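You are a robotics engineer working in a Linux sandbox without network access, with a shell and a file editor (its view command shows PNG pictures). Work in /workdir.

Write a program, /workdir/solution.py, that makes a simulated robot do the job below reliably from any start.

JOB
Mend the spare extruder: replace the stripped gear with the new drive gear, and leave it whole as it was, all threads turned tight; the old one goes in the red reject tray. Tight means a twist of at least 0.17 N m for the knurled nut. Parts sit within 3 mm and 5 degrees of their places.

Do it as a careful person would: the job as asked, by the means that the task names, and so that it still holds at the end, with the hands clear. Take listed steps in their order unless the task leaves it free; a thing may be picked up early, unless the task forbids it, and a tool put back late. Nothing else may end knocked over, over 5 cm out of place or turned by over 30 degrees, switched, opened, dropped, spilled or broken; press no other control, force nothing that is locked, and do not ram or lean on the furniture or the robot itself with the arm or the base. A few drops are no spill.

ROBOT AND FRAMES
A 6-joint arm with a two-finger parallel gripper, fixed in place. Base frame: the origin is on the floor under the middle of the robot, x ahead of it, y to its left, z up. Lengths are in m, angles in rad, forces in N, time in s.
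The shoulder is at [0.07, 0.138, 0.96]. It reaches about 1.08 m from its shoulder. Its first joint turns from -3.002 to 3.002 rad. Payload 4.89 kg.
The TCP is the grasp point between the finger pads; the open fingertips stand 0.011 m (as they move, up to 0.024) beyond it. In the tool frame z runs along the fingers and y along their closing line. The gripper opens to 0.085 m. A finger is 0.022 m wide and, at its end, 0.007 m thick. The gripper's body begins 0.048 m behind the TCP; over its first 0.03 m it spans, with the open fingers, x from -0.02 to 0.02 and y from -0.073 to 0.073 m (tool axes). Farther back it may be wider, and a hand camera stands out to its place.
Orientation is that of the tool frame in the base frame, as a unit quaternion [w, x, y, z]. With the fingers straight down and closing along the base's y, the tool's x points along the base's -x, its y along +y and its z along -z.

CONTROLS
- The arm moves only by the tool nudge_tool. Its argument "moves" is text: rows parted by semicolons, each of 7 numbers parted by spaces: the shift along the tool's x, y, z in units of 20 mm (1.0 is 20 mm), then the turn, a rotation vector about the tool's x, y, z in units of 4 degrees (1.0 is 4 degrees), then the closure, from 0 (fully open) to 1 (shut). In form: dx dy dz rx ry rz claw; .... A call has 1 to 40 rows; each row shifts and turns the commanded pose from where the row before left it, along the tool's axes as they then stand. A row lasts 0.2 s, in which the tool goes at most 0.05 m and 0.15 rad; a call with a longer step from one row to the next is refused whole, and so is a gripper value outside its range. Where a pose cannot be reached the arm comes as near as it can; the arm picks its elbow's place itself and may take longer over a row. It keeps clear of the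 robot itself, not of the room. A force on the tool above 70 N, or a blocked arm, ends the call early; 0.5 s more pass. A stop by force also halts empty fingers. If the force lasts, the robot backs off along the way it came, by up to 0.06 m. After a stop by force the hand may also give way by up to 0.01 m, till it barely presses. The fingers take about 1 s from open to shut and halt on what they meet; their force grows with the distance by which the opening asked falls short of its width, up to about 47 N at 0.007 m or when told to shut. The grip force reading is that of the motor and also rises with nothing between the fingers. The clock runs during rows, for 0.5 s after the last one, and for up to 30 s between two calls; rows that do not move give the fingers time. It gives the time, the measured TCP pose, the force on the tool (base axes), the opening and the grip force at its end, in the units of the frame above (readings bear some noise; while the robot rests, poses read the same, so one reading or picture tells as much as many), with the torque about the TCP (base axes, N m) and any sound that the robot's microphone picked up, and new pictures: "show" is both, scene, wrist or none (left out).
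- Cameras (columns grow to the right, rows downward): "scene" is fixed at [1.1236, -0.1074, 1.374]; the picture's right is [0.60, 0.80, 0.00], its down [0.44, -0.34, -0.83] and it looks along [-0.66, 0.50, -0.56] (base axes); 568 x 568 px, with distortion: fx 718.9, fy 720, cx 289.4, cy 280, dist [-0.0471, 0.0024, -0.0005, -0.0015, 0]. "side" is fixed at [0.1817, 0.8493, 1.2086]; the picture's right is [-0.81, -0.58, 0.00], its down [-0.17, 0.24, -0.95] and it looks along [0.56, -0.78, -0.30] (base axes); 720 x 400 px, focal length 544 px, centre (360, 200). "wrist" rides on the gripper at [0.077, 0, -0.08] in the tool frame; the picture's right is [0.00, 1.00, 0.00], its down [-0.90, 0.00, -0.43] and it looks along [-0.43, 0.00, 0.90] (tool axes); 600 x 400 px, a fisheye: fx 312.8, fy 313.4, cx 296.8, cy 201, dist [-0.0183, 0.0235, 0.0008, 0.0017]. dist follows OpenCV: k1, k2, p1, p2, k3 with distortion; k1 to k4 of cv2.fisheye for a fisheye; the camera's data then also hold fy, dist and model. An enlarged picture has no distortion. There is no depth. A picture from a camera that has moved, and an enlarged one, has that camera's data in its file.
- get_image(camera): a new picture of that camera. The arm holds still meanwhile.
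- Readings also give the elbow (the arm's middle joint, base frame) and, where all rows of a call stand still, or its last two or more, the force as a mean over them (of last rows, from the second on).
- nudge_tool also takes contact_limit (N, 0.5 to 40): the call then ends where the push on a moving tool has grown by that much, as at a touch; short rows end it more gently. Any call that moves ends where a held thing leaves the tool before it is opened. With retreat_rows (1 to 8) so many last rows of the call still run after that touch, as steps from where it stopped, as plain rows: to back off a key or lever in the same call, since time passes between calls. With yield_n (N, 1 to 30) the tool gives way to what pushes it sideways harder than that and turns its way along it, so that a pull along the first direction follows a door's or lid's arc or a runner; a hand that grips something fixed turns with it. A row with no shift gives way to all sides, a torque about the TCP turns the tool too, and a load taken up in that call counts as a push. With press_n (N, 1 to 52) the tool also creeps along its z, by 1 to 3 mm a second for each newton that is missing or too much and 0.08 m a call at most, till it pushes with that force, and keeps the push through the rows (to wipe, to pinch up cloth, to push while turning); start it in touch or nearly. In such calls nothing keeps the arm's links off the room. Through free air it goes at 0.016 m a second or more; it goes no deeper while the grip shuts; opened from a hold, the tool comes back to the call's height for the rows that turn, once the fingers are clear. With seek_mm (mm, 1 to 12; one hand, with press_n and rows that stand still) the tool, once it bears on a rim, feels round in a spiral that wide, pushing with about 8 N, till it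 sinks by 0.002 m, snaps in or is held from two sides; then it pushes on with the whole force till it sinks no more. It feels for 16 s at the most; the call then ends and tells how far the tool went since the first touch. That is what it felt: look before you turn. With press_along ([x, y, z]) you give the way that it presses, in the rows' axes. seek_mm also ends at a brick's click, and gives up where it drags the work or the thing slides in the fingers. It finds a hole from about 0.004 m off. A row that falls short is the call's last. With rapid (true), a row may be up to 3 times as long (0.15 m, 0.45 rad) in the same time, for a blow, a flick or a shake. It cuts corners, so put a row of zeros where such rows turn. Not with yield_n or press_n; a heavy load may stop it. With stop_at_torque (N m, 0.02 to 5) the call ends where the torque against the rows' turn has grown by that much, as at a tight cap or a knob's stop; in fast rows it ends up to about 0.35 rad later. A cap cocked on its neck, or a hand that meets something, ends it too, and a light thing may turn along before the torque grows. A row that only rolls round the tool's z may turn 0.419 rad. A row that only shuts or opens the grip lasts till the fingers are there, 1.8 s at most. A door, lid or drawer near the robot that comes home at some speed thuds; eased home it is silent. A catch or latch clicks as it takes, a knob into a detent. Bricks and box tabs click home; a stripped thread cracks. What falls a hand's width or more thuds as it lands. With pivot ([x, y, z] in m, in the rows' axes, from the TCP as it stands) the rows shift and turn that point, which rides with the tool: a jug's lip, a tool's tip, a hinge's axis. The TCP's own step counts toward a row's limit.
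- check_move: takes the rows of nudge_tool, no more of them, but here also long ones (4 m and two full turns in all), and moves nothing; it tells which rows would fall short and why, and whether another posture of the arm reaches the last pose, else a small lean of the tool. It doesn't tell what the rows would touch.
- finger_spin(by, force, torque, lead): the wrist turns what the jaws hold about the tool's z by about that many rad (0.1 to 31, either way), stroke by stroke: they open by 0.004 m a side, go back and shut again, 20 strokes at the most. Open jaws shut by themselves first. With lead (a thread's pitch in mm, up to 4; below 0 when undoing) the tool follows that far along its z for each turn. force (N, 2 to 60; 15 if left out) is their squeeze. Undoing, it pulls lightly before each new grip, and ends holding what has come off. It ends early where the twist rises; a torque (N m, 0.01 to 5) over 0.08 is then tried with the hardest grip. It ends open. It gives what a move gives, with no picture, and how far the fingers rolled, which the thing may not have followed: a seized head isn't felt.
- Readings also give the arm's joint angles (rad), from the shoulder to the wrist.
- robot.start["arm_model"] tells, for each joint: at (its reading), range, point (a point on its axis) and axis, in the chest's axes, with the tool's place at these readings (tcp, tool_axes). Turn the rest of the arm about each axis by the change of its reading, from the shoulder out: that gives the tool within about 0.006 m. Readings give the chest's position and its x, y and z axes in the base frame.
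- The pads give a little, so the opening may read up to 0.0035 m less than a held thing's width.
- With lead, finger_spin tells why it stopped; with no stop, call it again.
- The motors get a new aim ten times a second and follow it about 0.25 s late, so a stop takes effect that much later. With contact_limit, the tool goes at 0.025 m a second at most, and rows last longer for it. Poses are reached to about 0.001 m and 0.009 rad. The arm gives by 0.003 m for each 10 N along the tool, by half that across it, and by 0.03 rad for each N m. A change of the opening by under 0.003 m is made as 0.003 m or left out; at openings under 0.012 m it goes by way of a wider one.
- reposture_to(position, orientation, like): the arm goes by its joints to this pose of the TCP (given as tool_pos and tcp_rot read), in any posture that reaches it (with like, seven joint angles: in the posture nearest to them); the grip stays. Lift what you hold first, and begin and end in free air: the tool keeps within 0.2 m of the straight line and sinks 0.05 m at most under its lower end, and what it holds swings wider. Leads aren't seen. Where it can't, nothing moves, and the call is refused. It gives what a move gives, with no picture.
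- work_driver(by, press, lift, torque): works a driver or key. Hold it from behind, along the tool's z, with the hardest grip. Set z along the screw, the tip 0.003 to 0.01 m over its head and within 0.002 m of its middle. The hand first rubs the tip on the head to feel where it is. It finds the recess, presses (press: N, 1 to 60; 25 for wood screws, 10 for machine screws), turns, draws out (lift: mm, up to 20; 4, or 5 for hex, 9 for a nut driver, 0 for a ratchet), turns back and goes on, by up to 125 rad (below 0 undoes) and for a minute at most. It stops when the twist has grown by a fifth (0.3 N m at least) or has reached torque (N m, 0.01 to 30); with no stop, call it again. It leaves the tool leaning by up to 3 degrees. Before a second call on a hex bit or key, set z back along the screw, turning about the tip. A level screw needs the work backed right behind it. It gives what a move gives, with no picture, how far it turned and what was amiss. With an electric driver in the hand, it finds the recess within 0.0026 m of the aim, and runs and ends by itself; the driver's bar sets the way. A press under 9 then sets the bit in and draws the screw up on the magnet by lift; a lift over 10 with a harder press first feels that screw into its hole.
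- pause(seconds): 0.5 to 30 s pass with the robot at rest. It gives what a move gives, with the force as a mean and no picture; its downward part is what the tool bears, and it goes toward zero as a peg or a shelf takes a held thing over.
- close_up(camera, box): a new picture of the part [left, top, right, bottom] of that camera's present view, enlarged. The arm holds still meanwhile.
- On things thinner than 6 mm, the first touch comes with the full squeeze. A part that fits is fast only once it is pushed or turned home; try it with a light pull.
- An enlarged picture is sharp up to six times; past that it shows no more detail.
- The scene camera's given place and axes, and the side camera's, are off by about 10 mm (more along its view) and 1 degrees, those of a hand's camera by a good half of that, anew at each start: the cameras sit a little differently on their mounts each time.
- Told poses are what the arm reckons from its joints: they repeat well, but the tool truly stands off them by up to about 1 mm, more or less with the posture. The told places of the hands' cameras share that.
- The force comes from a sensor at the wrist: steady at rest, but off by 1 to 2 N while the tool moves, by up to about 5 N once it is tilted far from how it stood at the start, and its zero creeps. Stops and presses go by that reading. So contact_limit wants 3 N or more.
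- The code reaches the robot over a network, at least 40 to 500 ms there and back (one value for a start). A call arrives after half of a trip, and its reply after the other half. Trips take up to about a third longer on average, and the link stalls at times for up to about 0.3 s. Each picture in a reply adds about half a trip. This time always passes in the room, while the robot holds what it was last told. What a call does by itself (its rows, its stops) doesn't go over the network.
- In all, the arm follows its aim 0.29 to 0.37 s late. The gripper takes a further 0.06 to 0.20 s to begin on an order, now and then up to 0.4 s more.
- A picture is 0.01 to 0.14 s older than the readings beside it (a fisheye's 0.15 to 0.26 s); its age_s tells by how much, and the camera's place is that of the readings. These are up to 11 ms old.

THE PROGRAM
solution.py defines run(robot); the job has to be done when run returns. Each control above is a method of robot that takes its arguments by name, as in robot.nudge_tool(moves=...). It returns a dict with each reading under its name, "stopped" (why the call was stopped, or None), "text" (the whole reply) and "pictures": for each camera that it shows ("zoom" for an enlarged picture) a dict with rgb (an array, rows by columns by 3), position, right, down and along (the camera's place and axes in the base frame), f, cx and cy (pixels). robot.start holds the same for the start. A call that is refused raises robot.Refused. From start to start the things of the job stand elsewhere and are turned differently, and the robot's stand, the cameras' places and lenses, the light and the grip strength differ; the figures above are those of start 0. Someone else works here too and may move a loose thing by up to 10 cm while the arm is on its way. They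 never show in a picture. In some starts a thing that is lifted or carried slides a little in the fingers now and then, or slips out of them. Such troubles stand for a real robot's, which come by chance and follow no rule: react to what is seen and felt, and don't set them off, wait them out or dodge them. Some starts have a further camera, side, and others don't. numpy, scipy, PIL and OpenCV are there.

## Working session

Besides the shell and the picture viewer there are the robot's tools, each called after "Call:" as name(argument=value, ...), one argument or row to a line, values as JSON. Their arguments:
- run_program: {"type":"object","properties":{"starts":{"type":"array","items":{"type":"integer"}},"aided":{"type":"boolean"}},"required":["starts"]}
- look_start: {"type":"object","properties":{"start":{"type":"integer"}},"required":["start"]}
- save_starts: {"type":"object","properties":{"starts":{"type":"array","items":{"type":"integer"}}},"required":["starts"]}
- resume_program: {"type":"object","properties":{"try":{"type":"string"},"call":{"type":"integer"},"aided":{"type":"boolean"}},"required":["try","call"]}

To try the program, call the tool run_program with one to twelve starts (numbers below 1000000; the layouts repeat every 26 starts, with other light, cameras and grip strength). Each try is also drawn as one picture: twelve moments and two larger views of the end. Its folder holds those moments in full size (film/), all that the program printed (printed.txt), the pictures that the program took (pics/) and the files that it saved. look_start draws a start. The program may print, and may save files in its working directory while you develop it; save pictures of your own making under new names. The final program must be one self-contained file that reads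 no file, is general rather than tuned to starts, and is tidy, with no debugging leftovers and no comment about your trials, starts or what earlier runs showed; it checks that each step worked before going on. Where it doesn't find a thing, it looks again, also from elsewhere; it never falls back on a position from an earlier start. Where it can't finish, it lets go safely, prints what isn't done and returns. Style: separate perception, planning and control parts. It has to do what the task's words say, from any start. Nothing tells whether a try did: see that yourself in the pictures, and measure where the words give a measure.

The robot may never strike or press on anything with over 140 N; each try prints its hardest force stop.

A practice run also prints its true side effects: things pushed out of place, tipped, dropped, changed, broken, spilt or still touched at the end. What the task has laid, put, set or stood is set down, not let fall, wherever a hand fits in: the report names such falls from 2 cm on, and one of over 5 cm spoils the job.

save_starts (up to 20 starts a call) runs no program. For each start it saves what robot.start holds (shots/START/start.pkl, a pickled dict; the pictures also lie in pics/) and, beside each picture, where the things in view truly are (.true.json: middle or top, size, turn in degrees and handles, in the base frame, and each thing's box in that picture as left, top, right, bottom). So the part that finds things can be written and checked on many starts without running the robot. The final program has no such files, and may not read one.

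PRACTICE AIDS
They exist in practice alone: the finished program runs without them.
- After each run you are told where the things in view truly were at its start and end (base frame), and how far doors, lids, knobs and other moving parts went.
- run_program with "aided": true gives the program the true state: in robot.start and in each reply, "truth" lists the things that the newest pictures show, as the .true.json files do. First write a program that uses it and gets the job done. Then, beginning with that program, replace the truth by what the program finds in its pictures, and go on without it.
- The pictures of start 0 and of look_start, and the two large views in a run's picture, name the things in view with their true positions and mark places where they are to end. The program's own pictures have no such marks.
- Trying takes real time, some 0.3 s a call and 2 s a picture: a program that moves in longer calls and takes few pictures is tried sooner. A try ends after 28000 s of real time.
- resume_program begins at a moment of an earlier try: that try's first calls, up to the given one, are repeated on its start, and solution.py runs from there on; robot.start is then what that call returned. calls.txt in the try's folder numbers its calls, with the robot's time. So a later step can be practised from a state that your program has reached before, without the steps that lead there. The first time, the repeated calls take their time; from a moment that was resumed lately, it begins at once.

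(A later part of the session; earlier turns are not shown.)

```bash
cd /workdir; sed -n 318,356p src/f_job.py; cat src/e_control.py; cat src/z_dev.py
```

```text
        for needed in (SURE, SEEN, SEEN):
            if not part.pose:
                self.find(part)
            result = plan()
            if self.confirm(part, needed):
                return result
            if self.on_pin(part):
                self.find(self.frame)
            self.find(part)
        raise Trouble(f"the {part.name} does not stay where it is seen")

    def take_load(self, part):
        hand = self.hand
        hold = hand.measured.pose.inv @ part.pose
        hand.load, hand.hold, part.pose = part, hold, None

    def pick(self, part):
        def approach():
            seat = None if part.kind.round else self.frame.pose @ part.seat
            try:
                grasp, aim = plan_grasp(part, self.room, self.hand.aim.yaw, seat)
            except Trouble:
                if not self.on_pin(part):
                    self.drag(part)
                raise
            self.travel(backed_off(aim), grasp.opening)
            return grasp

        hand, grasp = self.hand, self.hover_over(part, approach)
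        aim = Aim.of(squared(part) @ grasp.hold.inv)
        say('  grasp', part.name, 'w', grasp.width, 'cost %.2f' % grasp.cost, 'lean %.0f' % (norm(aim.lean) / DEG), 'yaw %.0f' % (aim.yaw / DEG))  #DEV
        lift = 0.012 + (part.pin - self.offset(part).p[2] if self.on_pin(part) else 0.004)
        try:
            if hand.feel(aim, 8, 4 * MM):
                raise Bumped(f"the fingers met something at the {part.name}")
            hand.squeeze(grasp.width)
            self.take_load(part)
            hand.hold = hand.hold.shifted(EY * (grasp.hold.p - hand.hold.p))
            if hand.feel(hand.aim.shifted(UP * lift), 12, 4 * MM):


# ======================================================================================
# Control
# ======================================================================================

FULL_OPENING = 0.085
WARY_STRETCH, WARY_TURN = 0.03, 15 * DEG
BUMP, PRESSED = 6.0, 10.0       # N: a rise of the force on the way, and a force at rest, that mean a touch


class Hand:
    """Queues rows of motion, runs them, and keeps track of the commanded pose and of what is held."""

    def __init__(self, robot):
        self.robot, self.reading = robot, robot.start
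        self.aim, self.claw, self.rows = self.measured, 0.0, []
        self.load = self.hold = None

    @property
    def measured(self):
        w, x, y, z = self.reading["tcp_rot"]
        return Aim.of(Pose(Rotation.from_quat([x, y, z, w]).as_matrix(), np.array(self.reading["tool_pos"])))

    @property
    def opening(self):
        return self.reading["gripper_width"]

    @property
    def points(self):
        """The outside of the hand and of its load, in the tool's frame."""
        if self.load:
            return np.vstack([hand_points(self.opening), self.hold(self.load.shape.skin)])
        return hand_points(FULL_OPENING * (1 - self.claw))

    def _row(self, aim):
        step = self.aim.pose.inv @ aim.pose
        self.rows.append((self.aim, aim, [*step.p / 0.02, *rotvec(step.R) / (4 * DEG), self.claw]))
        self.aim = aim

    def to(self, goal, step=0.025, turn=0.14):
        start = self.aim
        count = int(np.ceil(max(norm(goal.p - start.p) / step, start.angle_to(goal) / turn, 1e-6)))
        for i in range(1, count + 1):
            self._row(start.blend(goal, i / count))
        return self

    def by(self, shift, step=0.025):
        return self.to(self.aim.shifted(shift), step)

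    def roll(self, angle, turn=0.41):
        """Turn about the tool's own z; positive is anticlockwise from above."""
        return self.to(replace(self.aim, yaw=self.aim.yaw + angle), turn=turn)

    def swing(self, angle, about):
        """Turn about the vertical through a point."""
        count = int(np.ceil(abs(angle) / 0.14))
        for _ in range(count):
            self._row(self.aim.turned(angle / count, about))
        return self

    def jaws(self, opening):
        claw = float(np.clip(1 - opening / FULL_OPENING, 0, 1))
        if claw != self.claw:
            self.claw = claw
            self._row(self.aim)
        return self

    def wait(self, rows=2):
        for _ in range(rows):
            self._row(self.aim)
        return self

    def run(self, **guards):
        """Run the queued rows. True if one of the guards (contact, torque) ended them."""
        rows, self.rows = self.rows, []
        for first in range(0, len(rows), 40):
            batch = rows[first:first + 40]
            moves = "; ".join(" ".join(f"{value:.5f}" for value in row) for _, _, row in batch)
            try:
                self.reading = self.robot.nudge_tool(moves=moves, **guards)
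            except self.robot.Refused as refusal:
                self.aim = batch[0][0]
                raise Trouble(f"the robot refused a move: {refusal}") from refusal
            say('    run', len(batch), guards or '', self.reading['time_s'], self.reading['tool_pos'], 'e', np.round((self.measured.p - self.aim.p) / MM, 1), 'yaw %.1f' % (self.measured.yaw / DEG), 'F', self.reading['ft_force'], 'Tz', self.reading['torque'][2], 'w', self.opening, self.reading['finger_force'], self.reading['stopped'] or '', low=1)  #DEV
            if self.reading["stopped"]:
                return self._stopped(self.reading["stopped"], batch, guards)
        return False

    def _stopped(self, why, batch, guards):
        self.aim = self.measured
        row = re.search(r"row (\d+)", why)
        if row and "on the row" in why:
            start, end, _ = batch[int(row.group(1)) - 1]
            line = end.p - start.p
            self.aim = start.blend(end, (self.measured.p - start.p) @ line / max(line @ line, 1e-12))
        if "left the tool" in why:
            raise Dropped(why)
        if not guards:
            raise Bumped(f"the arm was stopped: {why}")
        return True

    def follow(self, path, step):
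        """Go through free air along the waypoints, feeling the way for the last stretch, and come to rest."""
        *way, goal = path
        for waypoint in way:
            self.to(waypoint, step).wait(1)
        stretches = max(norm(goal.p - self.aim.p) / WARY_STRETCH, norm(goal.lean - self.aim.lean) / WARY_TURN)
        if stretches > 1:
            self.to(goal.blend(self.aim, 1 / stretches), step)
        self.run()
        if norm(self.reading["ft_force"]) > PRESSED or self.to(goal, 5 * MM).wait().run(contact_limit=BUMP):
            self.aim = self.measured
            raise Bumped("the hand met something on its way")
        reached = self.measured
        if norm(goal.p - reached.p) > 0.01 or goal.angle_to(reached) > 0.08:
            raise Bumped("the arm did not get where it was sent")
        if norm(goal.p - reached.p) > 0.7 * MM or goal.angle_to(reached) > 0.5 * DEG:
            self.aim = reached
            self.to(goal).wait().run()

    def feel(self, goal, force, step=MM):
        """Creep towards a pose; True if something is met on the way."""
        return self.to(goal, step).run(contact_limit=force)

    def twist(self, readings=1):
        """The torque about the vertical, as a mean over the last reading and further ones at rest."""
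        values = [self.reading["torque"][2]]
        for _ in range(readings - 1):
            self.wait(1).run()
            values.append(self.reading["torque"][2])
        return np.mean(values)

    def ease(self):
        """Stop pressing down."""
        return self.by(UP * max(self.measured.p[2] - self.aim.p[2], 0))

    def squeeze(self, width):
        """Shut the fingers and check that they halt on a thing of this width."""
        self.jaws(0).wait(1).run()
        if abs(self.opening - width) > 4 * MM:
            raise Trouble(f"the fingers closed to {self.opening / MM:.0f} mm instead of {width / MM:.0f} mm")


import pickle as _pickle, os as _os
_LOG = {'robot': None, 'views': [], 'truth': None, 'n': 0, 'calls': 0}
NAMES = {'extruder': 'spare extruder', 'reject tray': 'red reject tray', 'first knurled nut': 'knurled nut', 'second knurled nut': 'knurled nut'}
class Logged:
    def __init__(s, robot):
        s._r = robot; s.start = robot.start; s.Refused = robot.Refused; s.last = robot.start; _LOG['robot'] = s
    def __getattr__(s, name):
        def call(**k):
            o = getattr(s._r, name)(**k); _LOG['calls'] += 1
            if 'tool_pos' in o: s.last = o
            for l in o['text'].split('\n'):
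                if 'heard' in l: say('  HEARD', [x for x in l.split('|') if 'heard' in x])
            if o.get('pictures'):
                _LOG['truth'] = o.get('truth')
                for cam, p in o['pictures'].items():
                    _LOG['views'].append(dict(call=_LOG['calls'], cam=cam, pic={a: b for a, b in p.items() if a != 'rgb'}, tool={a: s.last[a] for a in ('tool_pos', 'tcp_rot', 'gripper_width')}, truth=o.get('truth')))
                _pickle.dump(_LOG['views'], open('views.pkl', 'wb'))
            return o
        return call
def say(*a, low=0, truth=None):
    r = _LOG['robot']; extra = ''
    if truth:
        part, pose, view, others = truth
        T = [t for t in _LOG['truth'] or [] if t['name'] == NAMES.get(part.name, part.name)]
        c = pose(part.shape.middle)
        if T:
            t = min(T, key=lambda t: norm(np.array(t.get('centre', t.get('top'))) - c))
            extra = 'true-seen %s tilt %s yaw %s' % (np.round((np.array(t.get('centre', t.get('top'))) - c) / MM, 1), t.get('tilt'), t.get('yaw'))
        im = np.ascontiguousarray(view.rgb).copy(); X, Tn = view.visible(part.shape, pose, others)
        if len(X) > 3:
            N, res, w = view.edges_near(X, Tn, 0.8 * MM)
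            for u, rr, gg in zip(view.project(X), res, w): cv2.circle(im, tuple(int(k) for k in np.round(u * 16)), 20, (0, 255, 0) if abs(rr) < 0.3 * MM and gg > 0.4 else (255, 0, 255), -1, cv2.LINE_AA, 4)
        cv2.putText(im, '%d %s %s' % (_LOG['calls'], a[0].strip(), a[-1]), (5, 22), 0, 0.7, (0, 0, 255), 2)
        cv2.imwrite('fit%03d.jpg' % _LOG['calls'], im[..., ::-1])
    with open('log.txt', 'a') as f: _print('[%d %s]' % (_LOG['calls'], r.last['time_s'] if r else ''), *a, extra, file=f)
import builtins as _b
_print = _b.print
def print(*a):
    _print('[%d]' % _LOG['calls'], *[str(x)[:150] for x in a], flush=True); say('PRINT', *a)

_run = Job.run
def _run_and_dump(self):
    try: _run(self)
    finally:
        if self.room: _pickle.dump(dict(mount=(self.camera.mount.R, self.camera.mount.p), poses={p.name: (p.pose.R, p.pose.p) for p in self.parts if p.pose}, bench=self.room.bench.__dict__), open('state.pkl', 'wb'))
Job.run = _run_and_dump
```

```bash
cd /workdir; cat src/d_planning.py
```

```text
# ======================================================================================
# Planning
# ======================================================================================

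DOWN = np.diag([-1.0, 1.0, -1.0])
ARM_AXIS = np.array([0.06, 0.0, 0.96])      # the first joint's axis, at the shoulder's height
ARM_LENGTH, ARM_OFFSET, WRIST_LENGTH, HAND_LENGTH = 0.817, 0.134, 0.1, 0.242
ROLL_RANGE = 167 * DEG
CLEARANCE = 8 * MM
JAW_PLAY = 10 * MM                          # how much wider than the part the fingers open


def bearing(point):
    """The first joint's angle when the wrist is over this point."""
    x, y, _ = point - ARM_AXIS
    return np.arctan2(y, x) - np.arcsin(min(ARM_OFFSET / np.hypot(x, y), 1))


def outward(point):
    return unit((point - ARM_AXIS) * [1, 1, 0])


@dataclass(frozen=True, eq=False)
class Aim:
    """A pose of the tool as place, yaw (counted as the wrist winds) and lean off the vertical."""
    p: np.ndarray
    yaw: float
    lean: np.ndarray = field(default_factory=lambda: np.zeros(3))

    @staticmethod
    def of(pose):
        axis = np.cross(-UP, pose.R[:, 2])
        lean = unit(axis) * np.arctan2(norm(axis), -pose.R[2, 2])
        ahead = bearing(pose.p - HAND_LENGTH * pose.R[:, 2])
        return Aim(pose.p, ahead + wrap(Pose(rot(-lean) @ pose.R @ DOWN, pose.p).yaw - ahead), lean)

    def pose(self):
        return Pose(rot(self.lean) @ rot(UP * self.yaw) @ DOWN, self.p)

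    def shifted(self, shift):
        return Aim(self.p + shift, self.yaw, self.lean)

    def turned(self, angle, about):
        """Turned about the vertical through a point."""
        turn = rot(UP * angle)
        return Aim(about + turn @ (self.p - about), self.yaw + angle, turn @ self.lean)

    def blend(self, other, t):
        return Aim(self.p + t * (other.p - self.p), self.yaw + t * (other.yaw - self.yaw),
                   self.lean + t * (other.lean - self.lean))

    def angle_to(self, other):
        return abs(other.yaw - self.yaw) + norm(other.lean - self.lean)

    def wrist(self):
        """The middles of the two wrist housings."""
        outer = self.p - HAND_LENGTH * self.pose.R[:, 2]
        sideways = heading(bearing(outer) + np.pi / 2)
        return outer, outer + WRIST_LENGTH * unit(np.cross(sideways, self.pose.R[:, 2]))

    @property
    def slack(self):
        """How much farther the arm could stretch."""
        return ARM_LENGTH - np.sqrt(max(norm(self.wrist[1] - ARM_AXIS) ** 2 - ARM_OFFSET ** 2, 0))

    @property
    def reachable(self):
        winding = abs(self.yaw - bearing(self.wrist[0])) + 0.35 * norm(self.lean)
        return self.slack > 4 * MM and winding < ROLL_RANGE

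    @property
    def reaches_with_play(self):
        return all(replace(self, yaw=self.yaw + turn * DEG).shifted(UP * 0.025).reachable for turn in (4, -4))

    def drawn_in(self):
        """Moved towards the robot as far as it takes to be within reach."""
        aim = self
        for _ in range(20):
            if aim.slack < 6 * MM:
                aim = aim.shifted(outward(aim.p) * (aim.slack - 8 * MM))
        return aim


@functools.lru_cache(maxsize=None)
def _hand_points(opening):
    half, tip = opening / 2, finger_reach(opening * MM) / MM
    outline = [(11, half, tip), (11, half + 7, tip), (11, half + 7.5, tip - 11), (11, half + 9, tip - 22),
               (13, half + 16, tip - 32), (14, half + 24, tip - 41),
               *np.linspace((14, half + 32, tip - 47), (16, min(64 + half / 5, 70), -62 - 0.3 * opening), 4)]
    fingers = [(x * reach, side * y, z) for reach, y, z in outline for x in (-1, -0.5, 0, 0.5, 1) for side in (1, -1)]
    body = [(*point, z) for z in (-80, -110, -140, -170, -200) for point in circle(48)[::5]]
    camera = grid([50, 78, 104], [-24, 0, 24], [-62, -95, -125])
    box = grid([-70], [-30, 0, 30], [-76, -105, -135])
    return np.vstack([fingers, grid([-20, 0, 20], [-20, 0, 20], [-46]), body, camera, box]) * MM


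def hand_points(opening):
    """Points on the outside of the hand, in the tool's frame."""
    return _hand_points(round(opening / MM))


HOUSING = 0.065 * unit(grid(*[[-1, 0, 1]] * 3))


@dataclass
class Room:
    """All that the hand has to keep clear of."""
    bench: Bench
    parts: list
    snags: list = field(default_factory=list)       # poses of the tool in which it met something
    spoilt: list = field(default_factory=list)      # outlines of places where a part did not come down to the bench

    @property
    def placed(self):
        return [part for part in self.parts if part.pose]

    def others(self, *parts):
        return [(other.shape, other.pose) for other in self.without(*parts).placed]

    def without(self, *parts):
        return replace(self, parts=[other for other in self.parts if other not in parts])

    def depth(self, points):
        """How deep each point lies in the bench or a known part; negative in free air."""
        depth = self.bench.z - points[:, 2]
        for part in self.placed:
            near = norm(points - part.middle) < part.shape.radius + 0.02
            if near.any():
                depth[near] = np.maximum(depth[near], part.shape.depth(part.pose.inv(points[near])))
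        return depth

    def risk(self, aim, points, margin=CLEARANCE):
        """A cost for coming close to things with these points of the tool; infinite where the aim is impossible."""
        if not aim.reachable:
            return np.inf
        points = np.vstack([aim.pose(points), *(centre + HOUSING for centre in aim.wrist)])
        depth = self.depth(points).max()
        if depth > 0:
            return np.inf
        heights = self.bench.read(self.bench.heights, points)
        clutter = np.clip(self.bench.z + heights + margin - points[:, 2], 0, 0.03)[heights > 0]
        snags = sum(norm(snag.p - aim.p) < 0.02 and snag.angle_to(aim) < 25 * DEG for snag in self.snags)
        return 10 * max(depth + margin, 0) + 5 * clutter.max(initial=0) + clutter.sum() + 0.2 * snags

    def floor(self, centre, radius, step):
        """Points on the bench, or on what stands on it, within a radius of a place."""
        points = centre + cube(radius, step, 0)
        points = points[norm(points - centre) <= radius]
        points[:, 2] = ground = self.bench.z + self.bench.read(self.bench.ground, points)
        for height in self.bench.z + np.arange(0.002, 0.1, 0.002):
            inside = self.depth(np.c_[points[:, :2], np.full(len(points), height)]) > 0
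            points[inside, 2] = np.maximum(height + MM, ground[inside])
        return points


def cheapest(options, penalty, what):
    """The option with the least cost plus penalty; the penalties are worked out only as needed."""
    best, least = None, np.inf
    for cost, option in sorted(options, key=lambda entry: entry[0]):
        if cost >= least:
            break
        cost += penalty(option)
        if cost < least:
            best, least = option, cost
    if best is None:
        raise Trouble(f"no way to {what}")
    return best


def plan_path(start, goal, points, room):
    """Waypoints of a short, low way that keeps the given points of the tool clear of things."""
    def legs(path):
        return zip([start, *path], path)

    def risk(path):
        total = 0
        for a, b in legs(path):
            count = int(max(norm(b.p - a.p) / 0.01, a.angle_to(b) / 0.15))
            total += sum(min(room.risk(a.blend(b, (i + 0.5) / count), points), 50) for i in range(count))
        return total

    paths = []
    rises = (0, 0.015, 0.035, 0.06, 0.1, 0.15, 0.22)
    for first, last in itertools.product(rises, rises):
        a, b = start.shifted(UP * first).drawn_in(), goal.shifted(UP * last).drawn_in()
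        ends = ([a] if first else []), ([b] if last else []) + [goal]
        middle = a.blend(b, 0.5)
        paths += [ends[0] + via + ends[1] for via in ([], [middle.shifted(-0.12 * outward(middle.p))])]
    return cheapest([(sum(norm(b.p - a.p) for a, b in legs(path)), path) for path in paths], risk, "travel")


def survey_aims(centre):
    """High poses from which the wide lens sees the bench around a point from several sides."""
    out = outward(centre)
    left, base = np.cross(UP, out), centre - 0.09 * out + UP * 0.29
    stations = ((-0.14, 85), (0.12, 85), (0.14, 0), (-0.12, 0), (-0.08, -85), (0.14, -85))
    return [Aim(base + left * side, bearing(centre) + turn * DEG).drawn_in() for side, turn in stations]


def plan_view(target, distance, yaw, points, room, unlike=None):
    """A pose that points the hand at a target, near the given yaw, and seeing it from another side than `unlike`."""
    def eye(aim):
        return unit(aim.pose([0.077, 0, -0.08]) - target)

    options = []
    for lean, turn, back in itertools.product((0, 12, 25, 40), np.arange(-180, 181, 20) * DEG, (0, 0.05, 0.1)):
        aim = Aim(target, yaw + turn, np.cross(-UP, outward(target)) * lean * DEG)
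        aim = aim.shifted(-aim.pose.R[:, 2] * (distance + back))
        if unlike is None or eye(aim) @ eye(unlike) < np.cos(24 * DEG):
            options.append((0.05 * abs(turn) + 0.2 * lean * DEG + 2 * back, aim))
    return cheapest(options, lambda aim: room.risk(aim, points), "look at the place")


def best_attitude(kind, hold, width):
    """How to tilt a held part to set it down as nearly upright as the hand allows.

    Gives the tilt that is left, the part's rotation, and how far the fingers then reach below it."""
    axis = unit(hold.R[1] * [1, 1, 0]) if kind.round else EX
    tilts = np.array(sorted(range(-175, 181, 5), key=abs)) * DEG
    downs = np.outer(np.cos(tilts), -UP) + np.outer(np.sin(tilts), np.cross(axis, UP))
    foot = (kind.shape.skin @ downs.T).max(0)
    fall = (hold.inv(hand_points(width + JAW_PLAY)) @ downs.T).max(0) - foot
    allowed = np.where((tilts == 0) | kind.round, -0.4 * MM, 9 * MM)
    possible = (fall < allowed) & (downs @ hold.R[2] > np.cos(68 * DEG))
    wrong = np.minimum(np.abs(tilts), np.pi - np.abs(tilts)) if kind.scrap else np.abs(tilts)
    best = np.argmin(np.where(possible, wrong + 0.1 * (tilts < 0), np.inf))
    return (wrong[best] if possible[best] else np.inf), rot(axis * tilts[best]), max(fall[best], 0)


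@dataclass(frozen=True, eq=False)
class Grasp:
    hold: Pose      # the part in the tool's frame
    width: float
    cost: float

    @property
    def opening(self):
        return self.width + JAW_PLAY


@functools.lru_cache(maxsize=None)
def grasps(kind):
    """All ways to take a part. Square and deep ones, and ones that set it upright, cost least."""
    found = []
    for jaw, side, swing in itertools.product(kind.jaws, (1, -1), np.arange(-180, 180, 10) * DEG):
        width, y = jaw.width * MM, side * unit(np.array(jaw.axis, float))
        z = rot(y * swing) @ (np.cross(y, EX) if y[2] else -UP)
        axes = np.array([np.cross(y, z), y, z])
        for across, deeper in itertools.product((0, 4, -4, 7, -7), (0, 3, 6, -2)):
            on_pad = np.array([across * MM, 0, finger_reach(width) - (jaw.depth + deeper) * MM])
            hold = Pose(axes, on_pad - axes @ jaw.point * MM)
            if jaw.depth + deeper < 2 or kind.shape.depth(hold.inv(hand_points(width + MM))).max() > -0.2 * MM:
                continue
            cost = (best_attitude(kind, hold, width)[0] + 0.15 * np.arccos(abs(z[2])) + 0.01 * abs(across)
                    + 0.01 * abs(deeper) + 0.03 * (deeper < 0) + jaw.cost)
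            turns = np.arange(0, 180, 15) * DEG if kind.round else [0]
            found += [Grasp(hold @ level(yaw=turn), width, cost) for turn in turns if np.isfinite(cost)]
    return found


def squared(part):
    """The part's pose; a round one's is spun so that its x axis is level."""
    if not part.kind.round:
        return part.pose
    z = part.pose.R[:, 2]
    x = unit(np.cross(UP, z)) if abs(z[2]) < 0.99 else unit(EX - z * z[0])
    return Pose(np.c_[x, np.cross(z, x), z], part.pose.p)


HOVER = 0.03


def backed_off(aim, distance=HOVER):
    return aim.shifted(-aim.pose.R[:, 2] * distance)


def plan_grasp(part, room, yaw, goal=None):
    """The best grasp for a part as it lies, with the tool's aim; if possible one that also serves at the goal."""
    pose, options = squared(part), []
    for grasp in grasps(part.kind):
        R = pose.R @ grasp.hold.R.T
        if R[2, 2] < -np.cos(62 * DEG):
            turn = abs(wrap(np.arctan2(-R[0, 1], R[1, 1]) - yaw))
            options.append((grasp.cost + 0.1 * np.arccos(min(-R[2, 2], 1)) + 0.02 * turn, grasp))

    def risk(grasp):
        aim = Aim.of(pose @ grasp.hold.inv)
        total = room.risk(aim, np.vstack([hand_points(grasp.opening), hand_points(grasp.width + MM)]), 2 * MM)
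        for distance in (HOVER, HOVER / 2):
            if np.isfinite(total):
                total += room.risk(backed_off(aim, distance), hand_points(grasp.opening), 2 * MM)
        if goal and not Aim.of(goal @ grasp.hold.inv).reaches_with_play:
            total += 0.3
        return total if aim.shifted(UP * 0.02).reachable else np.inf

    grasp = cheapest(options, risk, f"take the {part.name}")
    return grasp, Aim.of(pose @ grasp.hold.inv)


def plan_placing(part, hold, goals, rise, opening, room, yaw):
    """Of the (cost, pose) goals for a held part the best, with the tool's aim. A round part may be spun."""
    options = []
    for cost, goal in goals:
        aim = Aim.of(goal @ hold.inv)
        turns = yaw - aim.yaw + np.arange(-180, 180, 15) * DEG if part.kind.round else [0]
        for turn in turns:
            options.append((cost + 0.03 * abs(aim.yaw + turn - yaw), (aim, turn, goal(part.shape.middle))))

    def spun(option):
        aim, turn, centre = option
        return Aim.of(aim.turned(turn, centre).pose)

    def risk(option):
        aim = spun(option)
        return sum(room.risk(aim.shifted(UP * height), hand_points(opening), 2 * MM) for height in (MM, rise))

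    return spun(cheapest(options, risk, f"put the {part.name} down"))


def resting(part, attitude, point):
    """The pose in which a part with this attitude stands on a point."""
    skin = part.shape.skin @ attitude.T
    return Pose(attitude, point - (attitude @ part.shape.middle) * [1, 1, 0] - UP * skin[:, 2].min())


def free_space(room):
    """For each cell of the bench, the distance to the nearest thing or edge."""
    bare = room.bench.bare.copy()
    for part in room.placed:
        bare &= ~room.bench.under(part.pose(part.shape.skin), 0)
    return ndimage.distance_transform_edt(bare) * Bench.CELL


def plan_drag(part, room, yaw):
    """Where to put the shut fingers on a hemmed-in part, and the shift that draws it into the open."""
    skin, space, rest = part.pose(part.shape.skin), free_space(room.without(part)), room.without(part)
    shifts = [heading(turn) * length for turn in part.pose.yaw + np.arange(0, 360, 15) * DEG
              for length in (0.02, 0.04, 0.06, 0.08, 0.11)]
    options = []
    for shift in shifts:
        rubbing = max(rest.depth(skin + t * shift + UP * MM).max() for t in np.linspace(0.2, 1, 9))
        cramped = np.maximum(0.04 - room.bench.read(space, skin + shift), 0)
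        cost = norm(shift) + 40 * max(rubbing, 0) + 4 * cramped.max() + 8 * cramped.mean()
        for along, turn, lean in itertools.product((0,) if part.kind.round else (0, 0.025, -0.025),
                                                   np.arange(0, 360, 30) * DEG, (0, 20 * DEG)):
            spot = part.pose(part.shape.middle + EX * along)
            spot[2] = skin[norm((skin - spot)[:, :2]) < 0.025, 2].max() + 4 * MM
            aim = Aim(spot, part.pose.yaw + turn, np.cross(-UP, -unit(shift)) * lean)
            aim = Aim.of(backed_off(aim, finger_reach(0)).pose)
            options.append((cost + abs(along) + 0.2 * lean + 0.01 * abs(aim.yaw - yaw), (aim, shift)))

    def risk(option):
        aim, shift = option
        stations = (backed_off(aim), aim, aim.shifted(shift / 2), aim.shifted(shift))
        return sum(rest.risk(station.shifted(-UP * 4 * MM), hand_points(0), 2 * MM) for station in stations)

    return cheapest(options, risk, f"get at the {part.name}")


def parking_goals(part, attitude, near, room, spared=()):
    """(Cost, pose) for bare places near a point, away from things, from the bench's edge and from spared outlines."""
    bench, space = room.bench, free_space(room)
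    inland = ndimage.distance_transform_edt(bench.extent) * Bench.CELL
    shunned = sum((bench.under(outline, 0.03) for outline in (*spared, *room.spoilt)), np.zeros(space.shape))
    spots = bench.cells[::2, ::2][space[::2, ::2] > 0.024]
    spots = np.c_[spots, np.full(len(spots), bench.z)][norm(spots - near[:2]) < 0.45]
    slack = np.array([Aim(spot + UP * 0.075, 0).slack for spot in spots])
    spots, slack = spots[slack > 0.008], slack[slack > 0.008]
    goals = []
    for yaw in [0] if part.kind.round else np.arange(0, 360, 15) * DEG:
        pose = resting(part, rot(UP * yaw) @ attitude, np.zeros(3))
        footprints = spots[:, None] + pose(part.shape.skin)
        room_left, margin = bench.read(space, footprints).min(1), bench.read(inland, footprints).min(1)
        costs = (norm((spots - near)[:, :2]) + 140 * np.maximum(0.055 - room_left, 0) ** 2
                 + 2 * np.maximum(0.11 - margin, 0) + 3 * np.maximum(0.04 - slack, 0)
                 + 0.3 * bench.read(shunned, footprints).max(1))
        fits = (room_left > 0.008) & (margin > 0.02)
        goals += [(cost, pose.shifted(spot)) for cost, spot in zip(costs[fits], spots[fits])]
    return sorted(goals, key=lambda entry: entry[0])[:150 if part.kind.round else 1000]


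def parking_outline(part, near, room):
    """The ground that a part will want when it is laid aside."""
    grasp = min(grasps(part.kind), key=lambda grasp: grasp.cost)
    goals = parking_goals(part, np.eye(3), near, room)
    aim = plan_placing(part, grasp.hold, goals, HOVER, grasp.opening, room, bearing(near))
    return (aim.pose @ grasp.hold)(part.shape.skin)


def nut_aim(frame, stud, tips, yaw):
    """Straight over a stud, with the fingertips this far above the cover."""
    return Aim(frame(stud.p) + UP * (tips + finger_reach(NUT.jaws[0].width * MM)), yaw)


def across_yaw(frame, stud, low, high):
    """The yaw between two offsets from the arm's bearing at which the jaws close most nearly across the cover."""
    ahead = bearing(frame(stud.p))
    yaws = ahead + np.arange(low, high + 1e-6, DEG)
    return yaws[np.argmin(np.abs(wrap(yaws - frame.yaw, np.pi)) + 1e-3 * np.abs(yaws - ahead))]


def plan_slide(frame, studs, riders, room):
    """The shortest slide over bare bench that brings both nuts well within reach."""
    def slack(shift):
        return min(nut_aim(frame.pose.shifted(shift), stud, 0.027, 0).slack for stud in studs)

    if slack(np.zeros(3)) > 8 * MM:
        return None
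    inward = np.arctan2(*-outward(frame.pose.p)[1::-1])
    shifts = [heading(inward + turn) * length for turn in np.arange(-70, 71, 10) * DEG
              for length in np.arange(0.01, 0.15, 0.005)]
    options = [(norm(shift), shift) for shift in shifts if slack(shift) > 14 * MM]
    return cheapest(options, lambda shift: slide_risk(frame, shift, riders, room), "bring the extruder within reach")


def slide_risk(frame, shift, riders, room):
    """A cost for the share of the ground swept by the extruder that is not known to be bare."""
    bench, skin = room.bench, frame.pose(frame.shape.skin)
    swept = bench.under(np.vstack([skin, skin + shift]), 0.005) & ~bench.under(skin, 0.015)
    return 0.002 * np.sum(swept & (free_space(room.without(frame, *riders)) == 0))


def plan_handle(frame, shift, room, yaw):
    """Where to hold the closed extruder by its cover for a slide."""
    height = (COVER_SEAT - 4) * MM + finger_reach(28 * MM)
    options = []
    for x, side, lean in itertools.product((0, 0.015, -0.015, 0.03, -0.03), (0, np.pi), (0, 10 * DEG)):
        aim = Aim.of(Aim(frame([x, 0, height]), frame.yaw + side, np.cross(-UP, outward(frame.p)) * lean).pose)
        options.append((3 * abs(x) + 2 * lean + 0.02 * abs(aim.yaw - yaw), aim))

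    def risk(aim):
        stations = (aim, backed_off(aim), backed_off(aim).shifted(shift))
        return sum(room.risk(station, hand_points(0.042), 2 * MM) for station in stations)

    return cheapest(options, risk, "take hold of the extruder")


def free_swing(aim, axis, room):
    """How far, up to half a turn, the hand can swing a gripped nut clockwise."""
    points = hand_points(NUT.jaws[0].width * MM)
    angles = np.arange(0, 181, 5) * DEG
    clear = [np.isfinite(room.risk(aim.turned(-angle, axis).shifted(-UP * MM), points)) for angle in angles[1:]]
    return angles[np.cumprod(clear).sum()]


def stroke_tips(height):
    """How far above the cover the fingertips go for a nut at this height: on its knurl, yet passing the cover's blocks."""
    return np.clip(height + 6.5 * MM, 8.5 * MM, 11.5 * MM)
```

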